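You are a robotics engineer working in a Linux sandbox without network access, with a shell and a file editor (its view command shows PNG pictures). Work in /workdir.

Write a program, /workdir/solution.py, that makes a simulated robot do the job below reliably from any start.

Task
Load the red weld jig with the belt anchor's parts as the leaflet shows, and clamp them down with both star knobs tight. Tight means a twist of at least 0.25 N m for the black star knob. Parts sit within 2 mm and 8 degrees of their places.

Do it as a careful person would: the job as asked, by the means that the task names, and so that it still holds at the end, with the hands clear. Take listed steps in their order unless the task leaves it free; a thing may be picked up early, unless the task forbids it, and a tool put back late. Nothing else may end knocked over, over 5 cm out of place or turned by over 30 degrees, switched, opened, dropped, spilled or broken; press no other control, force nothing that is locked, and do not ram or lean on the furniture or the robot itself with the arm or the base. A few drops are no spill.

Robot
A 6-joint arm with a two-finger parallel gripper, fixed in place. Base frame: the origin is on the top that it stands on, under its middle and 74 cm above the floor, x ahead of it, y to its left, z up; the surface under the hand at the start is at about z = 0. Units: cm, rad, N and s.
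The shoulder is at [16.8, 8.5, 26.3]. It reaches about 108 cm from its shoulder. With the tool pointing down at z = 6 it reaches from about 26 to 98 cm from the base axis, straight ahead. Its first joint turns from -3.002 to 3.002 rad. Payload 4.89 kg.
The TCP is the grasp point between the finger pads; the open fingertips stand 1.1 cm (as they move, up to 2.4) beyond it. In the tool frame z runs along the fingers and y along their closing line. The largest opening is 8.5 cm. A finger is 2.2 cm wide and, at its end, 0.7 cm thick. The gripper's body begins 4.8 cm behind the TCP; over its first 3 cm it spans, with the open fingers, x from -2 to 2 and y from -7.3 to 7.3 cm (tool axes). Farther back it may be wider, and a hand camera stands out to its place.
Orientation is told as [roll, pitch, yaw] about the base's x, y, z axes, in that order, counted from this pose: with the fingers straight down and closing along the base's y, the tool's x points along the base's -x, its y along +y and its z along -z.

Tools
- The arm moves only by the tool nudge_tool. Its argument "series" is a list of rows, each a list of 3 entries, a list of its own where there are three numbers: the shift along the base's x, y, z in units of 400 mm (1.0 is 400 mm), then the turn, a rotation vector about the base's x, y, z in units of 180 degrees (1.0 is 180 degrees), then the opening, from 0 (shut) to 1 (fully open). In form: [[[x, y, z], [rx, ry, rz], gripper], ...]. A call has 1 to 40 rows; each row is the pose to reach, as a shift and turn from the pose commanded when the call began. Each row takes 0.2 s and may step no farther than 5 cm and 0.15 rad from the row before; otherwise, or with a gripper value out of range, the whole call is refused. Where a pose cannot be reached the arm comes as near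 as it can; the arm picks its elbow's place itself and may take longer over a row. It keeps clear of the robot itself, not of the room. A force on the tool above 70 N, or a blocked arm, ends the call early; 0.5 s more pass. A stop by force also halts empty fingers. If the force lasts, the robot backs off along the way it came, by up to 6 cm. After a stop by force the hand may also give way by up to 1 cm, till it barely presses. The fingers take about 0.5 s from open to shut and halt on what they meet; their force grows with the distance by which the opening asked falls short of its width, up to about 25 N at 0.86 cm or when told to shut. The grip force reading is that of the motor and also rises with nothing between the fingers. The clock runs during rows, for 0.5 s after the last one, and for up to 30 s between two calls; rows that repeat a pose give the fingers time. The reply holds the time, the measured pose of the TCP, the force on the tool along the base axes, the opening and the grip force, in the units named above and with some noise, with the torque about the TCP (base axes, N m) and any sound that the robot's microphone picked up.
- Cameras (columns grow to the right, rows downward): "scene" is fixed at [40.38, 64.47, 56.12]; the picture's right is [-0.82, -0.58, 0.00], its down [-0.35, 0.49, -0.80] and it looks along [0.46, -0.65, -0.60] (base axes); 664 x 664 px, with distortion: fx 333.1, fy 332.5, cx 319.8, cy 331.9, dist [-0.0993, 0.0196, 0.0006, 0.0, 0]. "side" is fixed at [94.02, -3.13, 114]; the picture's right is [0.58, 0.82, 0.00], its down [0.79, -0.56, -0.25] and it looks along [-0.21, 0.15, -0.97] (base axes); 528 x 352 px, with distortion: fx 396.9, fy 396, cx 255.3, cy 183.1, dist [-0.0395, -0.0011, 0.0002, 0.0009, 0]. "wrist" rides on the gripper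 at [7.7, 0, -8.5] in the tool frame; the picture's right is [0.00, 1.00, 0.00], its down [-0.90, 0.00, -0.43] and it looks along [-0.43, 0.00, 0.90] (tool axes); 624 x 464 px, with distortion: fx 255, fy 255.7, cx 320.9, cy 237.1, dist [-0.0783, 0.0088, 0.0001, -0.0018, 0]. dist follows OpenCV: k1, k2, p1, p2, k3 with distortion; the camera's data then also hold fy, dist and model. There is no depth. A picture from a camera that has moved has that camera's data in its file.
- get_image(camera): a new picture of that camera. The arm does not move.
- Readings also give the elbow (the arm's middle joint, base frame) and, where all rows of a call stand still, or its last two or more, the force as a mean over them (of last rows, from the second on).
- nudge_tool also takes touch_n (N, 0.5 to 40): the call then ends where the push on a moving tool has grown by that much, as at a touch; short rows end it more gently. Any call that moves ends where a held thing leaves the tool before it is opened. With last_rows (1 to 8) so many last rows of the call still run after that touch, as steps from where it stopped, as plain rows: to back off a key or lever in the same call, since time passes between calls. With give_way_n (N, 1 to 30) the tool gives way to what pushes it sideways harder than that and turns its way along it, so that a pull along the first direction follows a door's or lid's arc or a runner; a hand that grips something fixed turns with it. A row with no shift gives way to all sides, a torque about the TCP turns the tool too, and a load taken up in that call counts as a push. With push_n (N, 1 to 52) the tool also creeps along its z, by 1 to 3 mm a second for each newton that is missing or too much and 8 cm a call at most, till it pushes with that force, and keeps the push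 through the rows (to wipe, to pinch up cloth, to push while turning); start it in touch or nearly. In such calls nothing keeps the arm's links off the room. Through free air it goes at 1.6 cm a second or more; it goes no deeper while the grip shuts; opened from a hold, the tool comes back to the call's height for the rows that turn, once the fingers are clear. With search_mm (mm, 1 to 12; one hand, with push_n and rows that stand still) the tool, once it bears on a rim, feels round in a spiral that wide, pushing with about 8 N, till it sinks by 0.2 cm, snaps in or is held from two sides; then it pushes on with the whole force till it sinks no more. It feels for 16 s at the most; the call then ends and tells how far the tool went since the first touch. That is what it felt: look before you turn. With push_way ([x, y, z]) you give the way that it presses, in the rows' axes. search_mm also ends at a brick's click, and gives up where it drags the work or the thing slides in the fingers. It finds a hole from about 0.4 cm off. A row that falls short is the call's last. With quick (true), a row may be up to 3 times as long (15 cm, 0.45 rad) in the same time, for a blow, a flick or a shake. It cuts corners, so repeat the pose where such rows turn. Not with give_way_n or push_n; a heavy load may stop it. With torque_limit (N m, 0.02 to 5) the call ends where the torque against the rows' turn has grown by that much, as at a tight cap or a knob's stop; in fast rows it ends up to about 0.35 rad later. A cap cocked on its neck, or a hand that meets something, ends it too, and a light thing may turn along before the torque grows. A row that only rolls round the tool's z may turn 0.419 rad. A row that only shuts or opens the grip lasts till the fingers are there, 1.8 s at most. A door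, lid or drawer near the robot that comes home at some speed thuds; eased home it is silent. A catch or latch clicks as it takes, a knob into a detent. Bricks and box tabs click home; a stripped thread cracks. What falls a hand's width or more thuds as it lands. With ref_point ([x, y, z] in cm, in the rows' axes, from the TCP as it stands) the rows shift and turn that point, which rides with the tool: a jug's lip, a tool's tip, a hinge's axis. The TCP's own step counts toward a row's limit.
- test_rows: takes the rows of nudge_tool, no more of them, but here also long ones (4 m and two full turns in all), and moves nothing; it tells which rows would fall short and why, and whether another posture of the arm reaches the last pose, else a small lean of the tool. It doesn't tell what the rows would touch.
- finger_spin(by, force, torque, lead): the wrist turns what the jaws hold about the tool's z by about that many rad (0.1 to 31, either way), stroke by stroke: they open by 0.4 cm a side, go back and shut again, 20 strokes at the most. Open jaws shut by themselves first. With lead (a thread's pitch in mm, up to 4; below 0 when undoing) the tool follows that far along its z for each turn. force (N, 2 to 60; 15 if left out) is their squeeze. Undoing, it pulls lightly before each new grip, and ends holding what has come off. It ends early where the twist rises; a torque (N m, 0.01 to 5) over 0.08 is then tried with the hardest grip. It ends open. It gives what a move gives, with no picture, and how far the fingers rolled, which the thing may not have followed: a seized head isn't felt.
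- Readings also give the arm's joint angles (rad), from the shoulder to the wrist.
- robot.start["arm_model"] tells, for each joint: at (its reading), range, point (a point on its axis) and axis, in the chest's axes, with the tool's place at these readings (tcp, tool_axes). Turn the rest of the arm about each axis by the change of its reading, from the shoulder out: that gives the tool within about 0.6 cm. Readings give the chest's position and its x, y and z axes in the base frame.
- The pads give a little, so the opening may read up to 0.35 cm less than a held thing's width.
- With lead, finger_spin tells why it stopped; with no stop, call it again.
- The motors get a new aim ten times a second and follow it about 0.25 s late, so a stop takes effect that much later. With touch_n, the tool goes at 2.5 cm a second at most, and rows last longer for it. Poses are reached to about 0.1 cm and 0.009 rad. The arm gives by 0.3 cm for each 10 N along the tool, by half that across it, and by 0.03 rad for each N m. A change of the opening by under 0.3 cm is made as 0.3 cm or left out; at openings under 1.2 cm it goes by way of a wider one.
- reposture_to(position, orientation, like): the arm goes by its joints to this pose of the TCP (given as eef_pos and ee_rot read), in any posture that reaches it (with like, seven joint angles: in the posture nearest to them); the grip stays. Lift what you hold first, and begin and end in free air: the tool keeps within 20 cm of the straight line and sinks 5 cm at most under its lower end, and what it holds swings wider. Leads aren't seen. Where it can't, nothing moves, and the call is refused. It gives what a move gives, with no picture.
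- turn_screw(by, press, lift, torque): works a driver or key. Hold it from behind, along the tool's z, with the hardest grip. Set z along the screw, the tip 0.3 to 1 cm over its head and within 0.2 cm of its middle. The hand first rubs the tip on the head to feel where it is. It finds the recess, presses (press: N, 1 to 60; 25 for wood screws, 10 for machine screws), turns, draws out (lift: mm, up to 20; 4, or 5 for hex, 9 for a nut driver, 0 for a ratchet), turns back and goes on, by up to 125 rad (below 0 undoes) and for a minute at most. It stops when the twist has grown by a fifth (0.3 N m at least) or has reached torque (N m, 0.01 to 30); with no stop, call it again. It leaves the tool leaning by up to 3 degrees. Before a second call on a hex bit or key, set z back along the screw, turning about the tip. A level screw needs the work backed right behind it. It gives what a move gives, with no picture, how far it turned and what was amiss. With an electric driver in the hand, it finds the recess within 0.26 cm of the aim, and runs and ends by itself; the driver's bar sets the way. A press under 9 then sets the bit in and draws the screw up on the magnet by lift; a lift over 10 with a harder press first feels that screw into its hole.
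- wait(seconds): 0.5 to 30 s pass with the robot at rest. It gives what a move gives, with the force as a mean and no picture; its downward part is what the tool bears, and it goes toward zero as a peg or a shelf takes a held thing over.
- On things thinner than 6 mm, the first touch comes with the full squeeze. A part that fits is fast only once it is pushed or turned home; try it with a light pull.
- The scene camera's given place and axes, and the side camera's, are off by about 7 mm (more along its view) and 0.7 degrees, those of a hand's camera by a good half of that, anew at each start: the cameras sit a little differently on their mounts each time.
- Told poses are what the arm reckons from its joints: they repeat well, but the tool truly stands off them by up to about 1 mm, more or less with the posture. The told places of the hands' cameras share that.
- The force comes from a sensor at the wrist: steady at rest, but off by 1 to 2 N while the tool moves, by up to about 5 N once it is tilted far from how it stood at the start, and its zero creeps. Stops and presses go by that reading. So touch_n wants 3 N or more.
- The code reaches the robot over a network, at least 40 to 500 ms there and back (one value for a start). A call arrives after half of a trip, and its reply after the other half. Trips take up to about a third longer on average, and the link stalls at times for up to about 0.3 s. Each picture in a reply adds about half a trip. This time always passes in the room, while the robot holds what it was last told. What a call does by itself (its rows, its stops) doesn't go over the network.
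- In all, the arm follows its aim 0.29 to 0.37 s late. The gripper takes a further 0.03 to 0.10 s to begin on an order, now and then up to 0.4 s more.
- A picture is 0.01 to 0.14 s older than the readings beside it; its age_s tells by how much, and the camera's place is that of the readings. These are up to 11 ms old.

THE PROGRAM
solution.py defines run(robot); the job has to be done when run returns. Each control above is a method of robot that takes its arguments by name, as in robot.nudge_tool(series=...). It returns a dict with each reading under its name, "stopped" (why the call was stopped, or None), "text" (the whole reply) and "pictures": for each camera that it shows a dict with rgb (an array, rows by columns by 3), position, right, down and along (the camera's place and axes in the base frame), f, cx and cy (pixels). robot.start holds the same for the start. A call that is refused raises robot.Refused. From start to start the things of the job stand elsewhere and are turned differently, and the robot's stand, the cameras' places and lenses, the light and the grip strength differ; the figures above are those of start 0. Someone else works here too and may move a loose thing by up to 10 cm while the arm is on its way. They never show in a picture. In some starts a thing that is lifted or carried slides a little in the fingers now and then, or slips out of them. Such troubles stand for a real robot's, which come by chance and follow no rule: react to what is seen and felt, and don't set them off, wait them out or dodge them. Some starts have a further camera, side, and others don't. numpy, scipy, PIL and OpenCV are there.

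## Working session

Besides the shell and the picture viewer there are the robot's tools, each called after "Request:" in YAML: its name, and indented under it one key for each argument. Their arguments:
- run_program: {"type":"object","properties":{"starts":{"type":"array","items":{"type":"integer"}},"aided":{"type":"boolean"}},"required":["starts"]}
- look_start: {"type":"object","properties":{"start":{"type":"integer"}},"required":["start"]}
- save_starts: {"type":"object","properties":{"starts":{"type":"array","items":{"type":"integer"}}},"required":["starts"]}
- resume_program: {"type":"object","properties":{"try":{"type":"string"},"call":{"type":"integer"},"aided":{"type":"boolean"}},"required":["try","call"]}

Start 0 reads:
t: 0.0
eef_pos: [39.11, -20.26, 32.5]
ee_rot: [0.004, 0.0, 0.0]
ft_force: [0.0, 0.0, 0.0]
ft_torque: [0.0, 0.0, 0.0]
finger_gap: 8.51
finger_force: 0.0
joint angles: [-0.904, -0.271, 0.0, 2.112, 1.84, 1.569, -0.904]
elbow: [-0.39, 9.42, 67.21]
chest position: [0.05, 0.02, 26.25]
chest axes: [[1.0, -0.0002, 0.0], [0.0002, 1.0, 0.0], [0.0, 0.0, 1.0]]
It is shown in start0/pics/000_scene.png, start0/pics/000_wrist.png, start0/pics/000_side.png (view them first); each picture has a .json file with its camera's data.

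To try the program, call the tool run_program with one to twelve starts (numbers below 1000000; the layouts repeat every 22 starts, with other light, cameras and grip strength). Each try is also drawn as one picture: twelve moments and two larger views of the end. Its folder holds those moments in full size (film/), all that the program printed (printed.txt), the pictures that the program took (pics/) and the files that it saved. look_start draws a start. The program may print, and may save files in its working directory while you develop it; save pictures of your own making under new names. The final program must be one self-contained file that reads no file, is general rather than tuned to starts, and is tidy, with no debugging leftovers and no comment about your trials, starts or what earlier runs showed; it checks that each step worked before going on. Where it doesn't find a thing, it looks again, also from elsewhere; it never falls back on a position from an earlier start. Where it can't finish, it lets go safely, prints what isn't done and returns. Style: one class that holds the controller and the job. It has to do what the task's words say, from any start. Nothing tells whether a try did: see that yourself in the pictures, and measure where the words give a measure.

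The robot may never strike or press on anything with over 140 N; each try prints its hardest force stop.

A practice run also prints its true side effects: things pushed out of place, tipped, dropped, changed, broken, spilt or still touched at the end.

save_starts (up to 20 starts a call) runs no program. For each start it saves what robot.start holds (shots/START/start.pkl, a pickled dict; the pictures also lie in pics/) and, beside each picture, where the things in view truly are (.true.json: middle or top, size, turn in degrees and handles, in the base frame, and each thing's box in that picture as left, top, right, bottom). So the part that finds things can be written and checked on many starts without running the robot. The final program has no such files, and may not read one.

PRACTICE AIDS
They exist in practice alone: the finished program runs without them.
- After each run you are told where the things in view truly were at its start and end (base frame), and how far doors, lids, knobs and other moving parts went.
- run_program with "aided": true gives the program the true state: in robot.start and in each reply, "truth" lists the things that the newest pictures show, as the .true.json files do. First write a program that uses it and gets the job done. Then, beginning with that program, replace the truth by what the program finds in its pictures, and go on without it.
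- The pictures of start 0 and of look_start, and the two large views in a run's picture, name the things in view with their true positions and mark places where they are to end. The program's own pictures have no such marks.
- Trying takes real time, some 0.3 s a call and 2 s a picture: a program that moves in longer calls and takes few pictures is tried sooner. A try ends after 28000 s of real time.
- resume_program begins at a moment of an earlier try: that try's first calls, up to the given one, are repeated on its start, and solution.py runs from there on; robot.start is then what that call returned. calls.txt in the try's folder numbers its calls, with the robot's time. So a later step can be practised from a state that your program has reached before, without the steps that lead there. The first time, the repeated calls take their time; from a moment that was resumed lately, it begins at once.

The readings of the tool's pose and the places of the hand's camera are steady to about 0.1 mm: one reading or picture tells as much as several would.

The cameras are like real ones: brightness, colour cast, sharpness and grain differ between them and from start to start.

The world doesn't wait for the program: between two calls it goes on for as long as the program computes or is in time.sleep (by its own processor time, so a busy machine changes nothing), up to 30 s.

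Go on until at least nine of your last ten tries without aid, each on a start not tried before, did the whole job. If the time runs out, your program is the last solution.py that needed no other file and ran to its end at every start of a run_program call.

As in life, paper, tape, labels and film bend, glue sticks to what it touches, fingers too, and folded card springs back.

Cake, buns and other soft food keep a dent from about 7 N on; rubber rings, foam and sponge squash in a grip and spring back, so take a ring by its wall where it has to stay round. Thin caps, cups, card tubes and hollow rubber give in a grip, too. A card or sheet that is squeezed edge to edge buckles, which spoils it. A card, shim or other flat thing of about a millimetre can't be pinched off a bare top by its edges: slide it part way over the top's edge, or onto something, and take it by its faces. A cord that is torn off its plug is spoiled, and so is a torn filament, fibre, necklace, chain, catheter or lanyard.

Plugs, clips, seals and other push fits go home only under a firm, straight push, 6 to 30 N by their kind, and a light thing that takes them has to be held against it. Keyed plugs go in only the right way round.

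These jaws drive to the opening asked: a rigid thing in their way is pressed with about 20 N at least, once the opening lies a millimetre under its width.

```bash
cd /workdir; ls -laR . | head -50; for f in start0/pics/*.json; do echo $f; cat $f; echo; done; nproc; python3 -V
```

```text
.:
total 16
drwxr-xr-x  4 agent agent 4096 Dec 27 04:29 .
drwxr-xr-x 22 root  root  4096 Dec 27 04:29 ..
drwxr-xr-x  2 agent agent 4096 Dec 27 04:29 pics
drwxr-xr-x  3 agent agent 4096 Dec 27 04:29 start0

./pics:
total 8
drwxr-xr-x 2 agent agent 4096 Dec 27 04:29 .
drwxr-xr-x 4 agent agent 4096 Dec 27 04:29 ..

./start0:
total 12
drwxr-xr-x 3 agent agent 4096 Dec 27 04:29 .
drwxr-xr-x 4 agent agent 4096 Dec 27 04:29 ..
drwxr-xr-x 2 agent agent 4096 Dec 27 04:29 pics

./start0/pics:
total 1216
drwxr-xr-x 2 agent agent   4096 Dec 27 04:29 .
drwxr-xr-x 3 agent agent   4096 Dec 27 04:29 ..
-rw-r--r-- 1 agent agent    271 Jan  1  1970 000_scene.json
-rw-r--r-- 1 agent agent 654772 Jan  1  1970 000_scene.png
-rw-r--r-- 1 agent agent    272 Jan  1  1970 000_side.json
-rw-r--r-- 1 agent agent 257219 Jan  1  1970 000_side.png
-rw-r--r-- 1 agent agent    271 Jan  1  1970 000_wrist.json
-rw-r--r-- 1 agent agent 311262 Jan  1  1970 000_wrist.png
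start0/pics/000_scene.json
{"position": [40.38, 64.47, 56.12], "right": [-0.8172, -0.5764, 0.0], "down": [-0.3485, 0.4941, -0.7965], "along": [0.4591, -0.6509, -0.6046], "f": 333.1, "cx": 319.8, "cy": 331.9, "fy": 332.5, "dist": [-0.0993, 0.0196, 0.0006, 0.0, 0], "model": "radial", "age_s": 0.099}
start0/pics/000_side.json
{"position": [94.02, -3.13, 114.0], "right": [0.5788, 0.8154, 0.0], "down": [0.789, -0.5601, -0.2524], "along": [-0.2058, 0.1461, -0.9676], "f": 396.9, "cx": 255.3, "cy": 183.1, "fy": 396.0, "dist": [-0.0395, -0.0011, 0.0002, 0.0009, 0], "model": "radial", "age_s": 0.077}
start0/pics/000_wrist.json
{"position": [31.5, -20.3, 41.02], "right": [-0.0001, 1.0, 0.0035], "down": [0.9029, -0.0015, 0.4298], "along": [0.4298, 0.0031, -0.9029], "f": 255.0, "cx": 320.9, "cy": 237.1, "fy": 255.7, "dist": [-0.0783, 0.0088, 0.0001, -0.0018, 0], "model": "radial", "age_s": 0.092}
2
Python 3.13.15
```

View /workdir/start0/pics/000_scene.png

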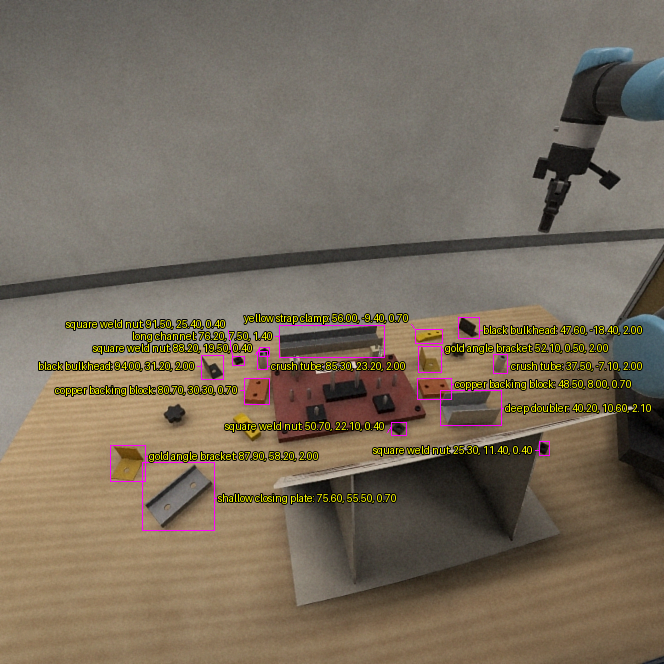

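View /workdir/start0/pics/000_wrist.png

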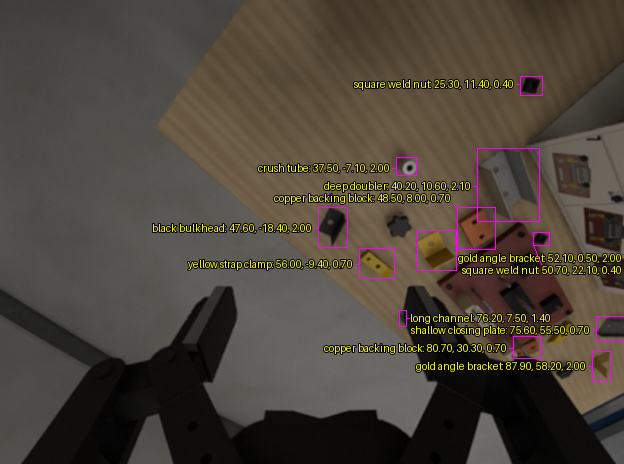

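View /workdir/start0/pics/000_side.png

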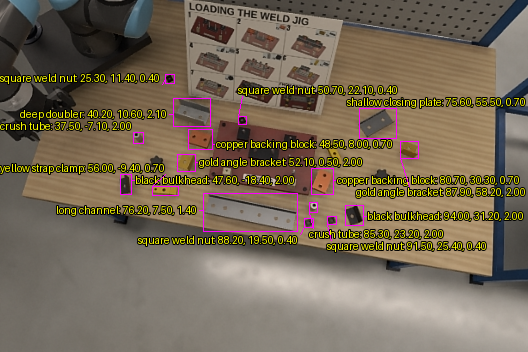

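Request:
save_starts:
  starts: [0,1,2,3,4,5,6,7,8,9,10,11,12,13,14,15,16,17,18,19]

```text
shots/0: start.pkl, pics/000_scene.true.json, pics/000_wrist.true.json, pics/000_side.true.json
shots/1: start.pkl, pics/000_scene.true.json, pics/000_wrist.true.json, pics/000_side.true.json
shots/2: start.pkl, pics/000_scene.true.json, pics/000_wrist.true.json, pics/000_side.true.json
shots/3: start.pkl, pics/000_scene.true.json, pics/000_wrist.true.json, pics/000_side.true.json
shots/4: start.pkl, pics/000_scene.true.json, pics/000_wrist.true.json, pics/000_side.true.json
shots/5: start.pkl, pics/000_scene.true.json, pics/000_wrist.true.json, pics/000_side.true.json
shots/6: start.pkl, pics/000_scene.true.json, pics/000_wrist.true.json, pics/000_side.true.json
shots/7: start.pkl, pics/000_scene.true.json, pics/000_wrist.true.json, pics/000_side.true.json
shots/8: start.pkl, pics/000_scene.true.json, pics/000_wrist.true.json, pics/000_side.true.json
shots/9: start.pkl, pics/000_scene.true.json, pics/000_wrist.true.json, pics/000_side.true.json
shots/10: start.pkl, pics/000_scene.true.json, pics/000_wrist.true.json, pics/000_side.true.json
shots/11: start.pkl, pics/000_scene.true.json, pics/000_wrist.true.json, pics/000_side.true.json
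shots/12: start.pkl, pics/000_scene.true.json, pics/000_wrist.true.json, pics/000_side.true.json
shots/13: start.pkl, pics/000_scene.true.json, pics/000_wrist.true.json, pics/000_side.true.json
shots/14: start.pkl, pics/000_scene.true.json, pics/000_wrist.true.json, pics/000_side.true.json
shots/15: start.pkl, pics/000_scene.true.json, pics/000_wrist.true.json, pics/000_side.true.json
shots/16: start.pkl, pics/000_scene.true.json, pics/000_wrist.true.json, pics/000_side.true.json
shots/17: start.pkl, pics/000_scene.true.json, pics/000_wrist.true.json, pics/000_side.true.json
shots/18: start.pkl, pics/000_scene.true.json, pics/000_wrist.true.json, pics/000_side.true.json
shots/19: start.pkl, pics/000_scene.true.json, pics/000_wrist.true.json, pics/000_side.true.json
```

Request:
save_starts:
  starts: [20,21,22,23]

```text
shots/20: start.pkl, pics/000_scene.true.json, pics/000_wrist.true.json, pics/000_side.true.json
shots/21: start.pkl, pics/000_scene.true.json, pics/000_wrist.true.json, pics/000_side.true.json
shots/22: start.pkl, pics/000_scene.true.json, pics/000_wrist.true.json, pics/000_side.true.json
shots/23: start.pkl, pics/000_scene.true.json, pics/000_wrist.true.json, pics/000_side.true.json
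```

```bash
cd /workdir; ls -R shots/0; cat shots/0/pics/000_side.true.json; echo; python3 -c "
import pickle
d=pickle.load(open('shots/0/start.pkl','rb'))
for k,v in d.items():
    if k=='pictures':
        for c,p in v.items(): print(c,{a:(b if a!='rgb' else b.shape) for a,b in p.items()})
    else: print(k,v)
"; pip list 2>/dev/null
```

```text
shots/0:
pics
start.pkl

shots/0/pics:
000_scene.json
000_scene.png
000_scene.true.json
000_side.json
000_side.png
000_side.true.json
000_wrist.json
000_wrist.png
000_wrist.true.json
{"time_s": 0.0, "things": [{"name": "long channel", "centre": [76.2, 7.5, 1.4], "size": [26.0, 5.6, 2.8], "yaw": 43.0, "tilt": 0, "foot_top_z": [0.0, 2.8], "box": [203, 193, 297, 231]}, {"name": "deep doubler", "centre": [40.2, 10.6, 2.1], "size": [10.0, 5.0, 4.3], "yaw": 37.0, "tilt": 0, "foot_top_z": [0.0, 4.2], "box": [173, 98, 210, 126]}, {"name": "shallow closing plate", "centre": [75.6, 55.5, 0.7], "size": [10.0, 5.0, 1.5], "yaw": 85.0, "tilt": 0, "foot_top_z": [0.0, 1.5], "box": [359, 108, 396, 138]}, {"name": "copper backing block", "centre": [48.5, 8.0, 0.7], "size": [6.2, 4.4, 1.4], "yaw": 38.0, "tilt": 0, "foot_top_z": [0.0, 1.4], "box": [188, 129, 212, 149]}, {"name": "black bulkhead", "centre": [47.6, -18.4, 2.0], "size": [4.9, 2.8, 4.0], "yaw": -25.0, "tilt": 0, "foot_top_z": [0.0, 4.0], "box": [120, 174, 131, 194]}, {"name": "gold angle bracket", "centre": [52.1, 0.5, 2.0], "size": [4.4, 4.3, 4.0], "yaw": -57.0, "tilt": 0, "foot_top_z": [0.0, 4.0], "box": [177, 154, 195, 171]}, {"name": "crush tube", "centre": [37.5, -7.1, 2.0], "size": [2.0, 2.0, 4.0], "yaw": 176.0, "tilt": 0, "foot_top_z": [0.0, 4.0], "box": [133, 132, 143, 143]}, {"name": "square weld nut", "centre": [25.3, 11.4, 0.4], "size": [1.9, 1.9, 1.0], "yaw": -98.0, "tilt":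 0, "foot_top_z": [0.0, 0.9], "box": [165, 74, 174, 83]}, {"name": "square weld nut", "centre": [50.7, 22.1, 0.4], "size": [1.9, 1.9, 1.0], "yaw": 168.0, "tilt": 0, "foot_top_z": [0.0, 0.9], "box": [238, 116, 246, 124]}, {"name": "yellow strap clamp", "centre": [56.0, -9.4, 0.7], "size": [2.2, 7.1, 1.4], "yaw": -40.0, "tilt": 0, "foot_top_z": [0.0, 1.4], "box": [152, 186, 178, 195]}, {"name": "copper backing block", "centre": [80.7, 30.3, 0.7], "size": [6.2, 4.4, 1.4], "yaw": -59.0, "tilt": 0, "foot_top_z": [0.0, 1.4], "box": [311, 168, 333, 194]}, {"name": "black bulkhead", "centre": [94.0, 31.2, 2.0], "size": [4.9, 2.8, 4.0], "yaw": -18.0, "tilt": 0, "foot_top_z": [0.0, 4.0], "box": [345, 205, 363, 225]}, {"name": "gold angle bracket", "centre": [87.9, 58.2, 2.0], "size": [4.4, 4.3, 4.0], "yaw": -150.0, "tilt": 0, "foot_top_z": [0.0, 4.0], "box": [400, 141, 418, 158]}, {"name": "crush tube", "centre": [85.3, 23.2, 2.0], "size": [2.0, 2.0, 4.0], "yaw": 111.0, "tilt": 0, "foot_top_z": [0.0, 4.0], "box": [309, 202, 317, 212]}, {"name": "square weld nut", "centre": [88.2, 19.5, 0.4], "size": [1.9, 1.9, 1.0], "yaw": 166.0, "tilt": 0, "foot_top_z": [0.0, 0.9], "box": [304, 218, 313, 227]}, {"name": "square weld nut", "centre": [91.5, 25.4, 0.4], "size": [1.9, 1.9, 1.0], "yaw": 71.0, "tilt": 0, "foot_top_z": [0.0, 0.9], "box": [327, 216, 336, 224]}]}
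stopped None
text t: 0.0
eef_pos: [39.11, -20.26, 32.5]
ee_rot: [0.004, 0.0, 0.0]
ft_force: [0.0, 0.0, 0.0]
ft_torque: [0.0, 0.0, 0.0]
finger_gap: 8.51
finger_force: 0.0
joint angles: [-0.904, -0.271, 0.0, 2.112, 1.84, 1.569, -0.904]
elbow: [-0.39, 9.42, 67.21]
chest position: [0.05, 0.02, 26.25]
chest axes: [[1.0, -0.0002, 0.0], [0.0002, 1.0, 0.0], [0.0, 0.0, 1.0]]
t 0.0
eef_pos [39.11, -20.26, 32.5]
ee_rot [0.004, 0.0, 0.0]
ft_force [0.0, 0.0, 0.0]
ft_torque [0.0, 0.0, 0.0]
finger_gap 8.51
finger_force 0.0
joint angles [-0.904, -0.271, 0.0, 2.112, 1.84, 1.569, -0.904]
elbow [-0.39, 9.42, 67.21]
chest position [0.05, 0.02, 26.25]
chest axes [[1.0, -0.0002, 0.0], [0.0002, 1.0, 0.0], [0.0, 0.0, 1.0]]
scene {'position': array([40.38, 64.47, 56.12]), 'right': array([-0.8172, -0.5764,  0.    ]), 'down': array([-0.3485,  0.4941, -0.7965]), 'along': array([ 0.4591, -0.6509, -0.6046]), 'f': 333.1, 'cx': 319.8, 'cy': 331.9, 'fy': 332.5, 'dist': array([-0.0993,  0.0196,  0.0006,  0.    ,  0.    ]), 'model': 'radial', 'age_s': 0.099, 'rgb': (664, 664, 3)}
wrist {'position': array([ 31.5 , -20.3 ,  41.02]), 'right': array([-1.0e-04,  1.0e+00,  3.5e-03]), 'down': array([ 0.9029, -0.0015,  0.4298]), 'along': array([ 0.4298,  0.0031, -0.9029]), 'f': 255.0, 'cx': 320.9, 'cy': 237.1, 'fy': 255.7, 'dist': array([-0.0783,  0.0088,  0.0001, -0.0018,  0.    ]), 'model': 'radial', 'age_s': 0.092, 'rgb': (464, 624, 3)}
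side {'position': array([ 94.02,  -3.13, 114.  ]), 'right': array([0.5788, 0.8154, 0.    ]), 'down': array([ 0.789 , -0.5601, -0.2524]), 'along': array([-0.2058,  0.1461, -0.9676]), 'f': 396.9, 'cx': 255.3, 'cy': 183.1, 'fy': 396.0, 'dist': array([-0.0395, -0.0011,  0.0002,  0.0009,  0.    ]), 'model': 'radial', 'age_s': 0.077, 'rgb': (352, 528, 3)}
arm_model {'at': [-0.90426, -0.27018, 0.0, 2.11202, 1.83993, 1.56853, -0.90391], 'range': [[-2.96706, 2.96706], [-1.65806, 1.95477], [0.0, 0.0], [0.03491, 2.86234], [-1.15192, 4.76475], [-2.96706, 2.96706], [-3.05433, 3.05433]], 'point': [[6.0, 0.0, 0.0], [16.85, 8.53, 0.0], [16.85, 8.53, 0.0], [-0.46, 9.35, 40.96], [22.89, -20.34, 30.47], [32.87, -12.49, 30.47], [39.06, -20.32, 20.45]], 'axis': [[0.0, 0.0, 1.0], [0.786, 0.6183, 0.0], [0.0, 0.0, 0.0], [0.786, 0.6183, 0.0], [-0.786, -0.6183, 0.0], [-0.6183, 0.786, 0.0019], [0.0006, 0.0029, -1.0]], 'slides': [False, False, False, False, False, False, False], 'tcp': [39.07, -20.28, 6.25], 'tool_axes': [[-1.0, 0.0004, -0.0006], [0.0004, 1.0, 0.0029], [0.0006, 0.0029, -1.0]]}
```

```bash
cd /workdir; python3 -c "
import pickle,cv2,numpy as np
ims=[]
for s in range(24):
    d=pickle.load(open(f'shots/{s}/start.pkl','rb'))
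    print(s,d['eef_pos'],d['ee_rot'],d['chest position'],{c:(p['rgb'].shape,np.round(p['position']).tolist(),p['f']) for c,p in d['pictures'].items()})
"; python3 -c "
import scipy,cv2,numpy,PIL;print(scipy.__version__,cv2.__version__,numpy.__version__,PIL.__version__)"; python3 -c "import torch" ; python3 -c "import sklearn"; python3 -c "import matplotlib"; python3 -c "import numba"; which gcc g++ cc; free -g
```

```text
0 [39.11, -20.26, 32.5] [0.004, 0.0, 0.0] [0.05, 0.02, 26.25] {'scene': ((664, 664, 3), [40.0, 64.0, 56.0], 333.1), 'wrist': ((464, 624, 3), [32.0, -20.0, 41.0], 255.0), 'side': ((352, 528, 3), [94.0, -3.0, 114.0], 396.9)}
1 [53.79, -6.22, 29.6] [0.0, 0.0, 0.0] [0.0, 0.02, 26.29] {'scene': ((664, 664, 3), [5.0, -49.0, 56.0], 398.8), 'wrist': ((464, 624, 3), [46.0, -6.0, 38.0], 255.0), 'side': ((352, 528, 3), [92.0, 19.0, 110.0], 378.6)}
2 [34.33, -32.62, 31.05] [0.0, 0.0, 0.0] [0.01, 0.01, 26.31] {'scene': ((664, 664, 3), [40.0, 64.0, 56.0], 369.3), 'wrist': ((464, 624, 3), [27.0, -33.0, 40.0], 255.0), 'side': ((352, 528, 3), [81.0, 1.0, 115.0], 415.7)}
3 [17.61, 34.6, 25.45] [0.0, -0.004, 0.002] [0.06, 0.01, 26.26] {'scene': ((664, 664, 3), [40.0, -64.0, 56.0], 314.6), 'wrist': ((464, 624, 3), [10.0, 34.0, 34.0], 255.0), 'side': ((352, 528, 3), [96.0, 18.0, 110.0], 276.0)}
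4 [62.09, -13.93, 34.06] [0.0, -0.002, -0.002] [0.02, -0.01, 26.29] {'scene': ((664, 664, 3), [40.0, 49.0, 72.0], 382.4), 'wrist': ((464, 624, 3), [54.0, -14.0, 43.0], 255.0), 'side': ((352, 528, 3), [108.0, 9.0, 139.0], 470.2)}
5 [41.61, -23.06, 28.38] [0.0, 0.0, 0.0] [-0.01, 0.0, 26.3] {'scene': ((664, 664, 3), [22.0, 49.0, 72.0], 382.2), 'wrist': ((464, 624, 3), [34.0, -23.0, 37.0], 255.0), 'side': ((352, 528, 3), [99.0, -1.0, 109.0], 419.2)}
6 [41.88, -11.11, 34.5] [0.0, 0.0, 0.0] [0.03, 0.02, 26.27] {'scene': ((664, 664, 3), [22.0, 50.0, 72.0], 393.1), 'wrist': ((464, 624, 3), [34.0, -11.0, 43.0], 255.0), 'side': ((352, 528, 3), [84.0, -8.0, 116.0], 445.7)}
7 [30.81, 30.67, 32.6] [0.0, 0.002, -0.002] [0.0, 0.0, 26.3] {'scene': ((664, 664, 3), [40.0, -64.0, 72.0], 381.6), 'wrist': ((464, 624, 3), [23.0, 31.0, 41.0], 255.0), 'side': ((352, 528, 3), [78.0, -1.0, 116.0], 392.5)}
8 [26.58, -37.34, 28.07] [0.0, 0.0, 0.0] [0.0, 0.0, 26.3] {'scene': ((664, 664, 3), [5.0, -65.0, 56.0], 377.4), 'wrist': ((464, 624, 3), [19.0, -37.0, 37.0], 255.0), 'side': ((352, 528, 3), [73.0, -74.0, 110.0], 404.6)}
9 [26.1, -52.92, 28.26] [0.0, 0.0, 0.0] [-0.01, -0.0, 26.3] {'scene': ((664, 664, 3), [40.0, -64.0, 56.0], 299.2), 'wrist': ((464, 624, 3), [18.0, -53.0, 37.0], 255.0), 'side': ((352, 528, 3), [45.0, -60.0, 109.0], 390.5)}
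10 [52.38, -11.91, 30.18] [0.0, 0.0, -0.002] [0.01, -0.0, 26.31] {'scene': ((664, 664, 3), [5.0, -49.0, 56.0], 330.8), 'wrist': ((464, 624, 3), [45.0, -12.0, 39.0], 255.0), 'side': ((352, 528, 3), [102.0, 16.0, 119.0], 445.8)}
11 [54.34, 1.61, 30.43] [0.002, 0.002, 0.0] [0.0, 0.02, 26.26] {'scene': ((664, 664, 3), [23.0, 50.0, 56.0], 297.5), 'wrist': ((464, 624, 3), [47.0, 2.0, 39.0], 255.0), 'side': ((352, 528, 3), [81.0, -7.0, 115.0], 424.4)}
12 [43.47, -18.95, 32.5] [0.0, 0.0, 0.0] [0.04, 0.08, 26.28] {'scene': ((664, 664, 3), [40.0, 50.0, 72.0], 362.4), 'wrist': ((464, 624, 3), [36.0, -19.0, 41.0], 255.0), 'side': ((352, 528, 3), [80.0, -0.0, 123.0], 438.5)}
13 [44.2, 10.85, 27.51] [0.0, 0.0, 0.002] [0.02, -0.0, 26.31] {'scene': ((664, 664, 3), [40.0, 64.0, 56.0], 327.0), 'wrist': ((464, 624, 3), [37.0, 11.0, 36.0], 255.0), 'side': ((352, 528, 3), [84.0, 22.0, 114.0], 374.1)}
14 [47.41, -9.2, 30.72] [0.0, 0.0, 0.0] [0.0, -0.01, 26.28] {'scene': ((664, 664, 3), [22.0, -65.0, 56.0], 356.7), 'wrist': ((464, 624, 3), [40.0, -9.0, 39.0], 255.0), 'side': ((352, 528, 3), [85.0, 22.0, 114.0], 390.4)}
15 [35.74, -46.11, 28.14] [0.0, 0.0, 0.0] [0.01, -0.0, 26.3] {'scene': ((664, 664, 3), [22.0, -65.0, 56.0], 398.7), 'wrist': ((464, 624, 3), [28.0, -46.0, 37.0], 255.0), 'side': ((352, 528, 3), [71.0, -52.0, 113.0], 407.0)}
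16 [42.04, -17.1, 35.19] [0.002, 0.0, -0.002] [-0.01, -0.01, 26.31] {'scene': ((664, 664, 3), [40.0, 64.0, 56.0], 315.3), 'wrist': ((464, 624, 3), [34.0, -17.0, 44.0], 255.0), 'side': ((352, 528, 3), [98.0, 10.0, 110.0], 405.2)}
17 [54.91, 19.5, 37.65] [0.0, 0.002, 0.0] [-0.01, 0.01, 26.31] {'scene': ((664, 664, 3), [22.0, 64.0, 72.0], 361.0), 'wrist': ((464, 624, 3), [47.0, 20.0, 46.0], 255.0), 'side': ((352, 528, 3), [80.0, -10.0, 115.0], 326.7)}
18 [40.24, -18.27, 37.24] [-0.002, 0.0, 0.0] [0.01, 0.01, 26.3] {'scene': ((664, 664, 3), [22.0, -50.0, 72.0], 307.6), 'wrist': ((464, 624, 3), [33.0, -18.0, 46.0], 255.0), 'side': ((352, 528, 3), [72.0, -50.0, 115.0], 434.3)}
19 [43.6, 33.17, 28.94] [0.0, 0.0, 0.0] [-0.05, -0.01, 26.3] {'scene': ((664, 664, 3), [40.0, -64.0, 56.0], 321.2), 'wrist': ((464, 624, 3), [36.0, 33.0, 37.0], 255.0), 'side': ((352, 528, 3), [92.0, -14.0, 110.0], 400.5)}
20 [47.09, 15.51, 33.74] [0.002, 0.0, 0.002] [-0.02, -0.0, 26.29] {'scene': ((664, 664, 3), [22.0, -65.0, 72.0], 304.9), 'wrist': ((464, 624, 3), [40.0, 16.0, 42.0], 255.0), 'side': ((352, 528, 3), [88.0, -4.0, 113.0], 436.8)}
21 [16.69, -45.05, 29.98] [-0.002, 0.002, 0.0] [0.01, 0.0, 26.31] {'scene': ((664, 664, 3), [40.0, -50.0, 72.0], 287.4), 'wrist': ((464, 624, 3), [9.0, -45.0, 39.0], 255.0), 'side': ((352, 528, 3), [68.0, -53.0, 109.0], 404.8)}
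22 [47.67, 14.64, 29.8] [0.0, 0.0, 0.0] [0.06, -0.01, 26.26] {'scene': ((664, 664, 3), [22.0, -64.0, 56.0], 309.7), 'wrist': ((464, 624, 3), [40.0, 15.0, 38.0], 255.0), 'side': ((352, 528, 3), [92.0, -7.0, 111.0], 430.5)}
23 [46.2, 5.09, 32.49] [0.002, 0.002, 0.0] [-0.01, 0.03, 26.29] {'scene': ((664, 664, 3), [22.0, 49.0, 56.0], 306.6), 'wrist': ((464, 624, 3), [39.0, 5.0, 41.0], 255.0), 'side': ((352, 528, 3), [68.0, -1.0, 117.0], 390.0)}
1.16.1 4.12.0 2.3.5 12.3.0
               total        used        free      shared  buff/cache   available
Mem:               3           0           3           0           0           3
Swap:              0           0           0Traceback (most recent call last):
  File "<string>", line 1, in <module>
    import torch
ModuleNotFoundError: No module named 'torch'
Traceback (most recent call last):
  File "<string>", line 1, in <module>
    import sklearn
ModuleNotFoundError: No module named 'sklearn'
Traceback (most recent call last):
  File "<string>", line 1, in <module>
    import matplotlib
ModuleNotFoundError: No module named 'matplotlib'
Traceback (most recent call last):
  File "<string>", line 1, in <module>
    import numba
ModuleNotFoundError: No module named 'numba'
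which: no gcc in (/usr/local/sbin:/usr/local/bin:/usr/sbin:/usr/bin:/sbin:/bin)
which: no g++ in (/usr/local/sbin:/usr/local/bin:/usr/sbin:/usr/bin:/sbin:/bin)
which: no cc in (/usr/local/sbin:/usr/local/bin:/usr/sbin:/usr/bin:/sbin:/bin)
```

```bash
cd /workdir; mkdir -p v; python3 -c "
import pickle,cv2,numpy as np
for k in range(4):
  ims=[]
  for s in range(6*k,6*k+6):
    d=pickle.load(open(f'shots/{s}/start.pkl','rb'))
    p=d['pictures']['side']['rgb'] if 'side' in d['pictures'] else np.zeros((10,10,3),np.uint8)
    p=cv2.resize(p,(660,480))
    cv2.putText(p,str(s),(5,25),0,1,(255,255,0),2)
    ims.append(p)
  cv2.imwrite(f'v/side{k}.png',np.vstack([np.hstack(ims[:3]),np.hstack(ims[3:])])[...,::-1])
  ims=[]
  for s in range(6*k,6*k+6):
    d=pickle.load(open(f'shots/{s}/start.pkl','rb'))
    p=d['pictures']['scene']['rgb']
    p=cv2.resize(p,(660,560))
    cv2.putText(p,str(s),(5,25),0,1,(255,255,0),2)
    ims.append(p)
  cv2.imwrite(f'v/scene{k}.png',np.vstack([np.hstack(ims[:3]),np.hstack(ims[3:])])[...,::-1])
"
```

```text
(no output)
```

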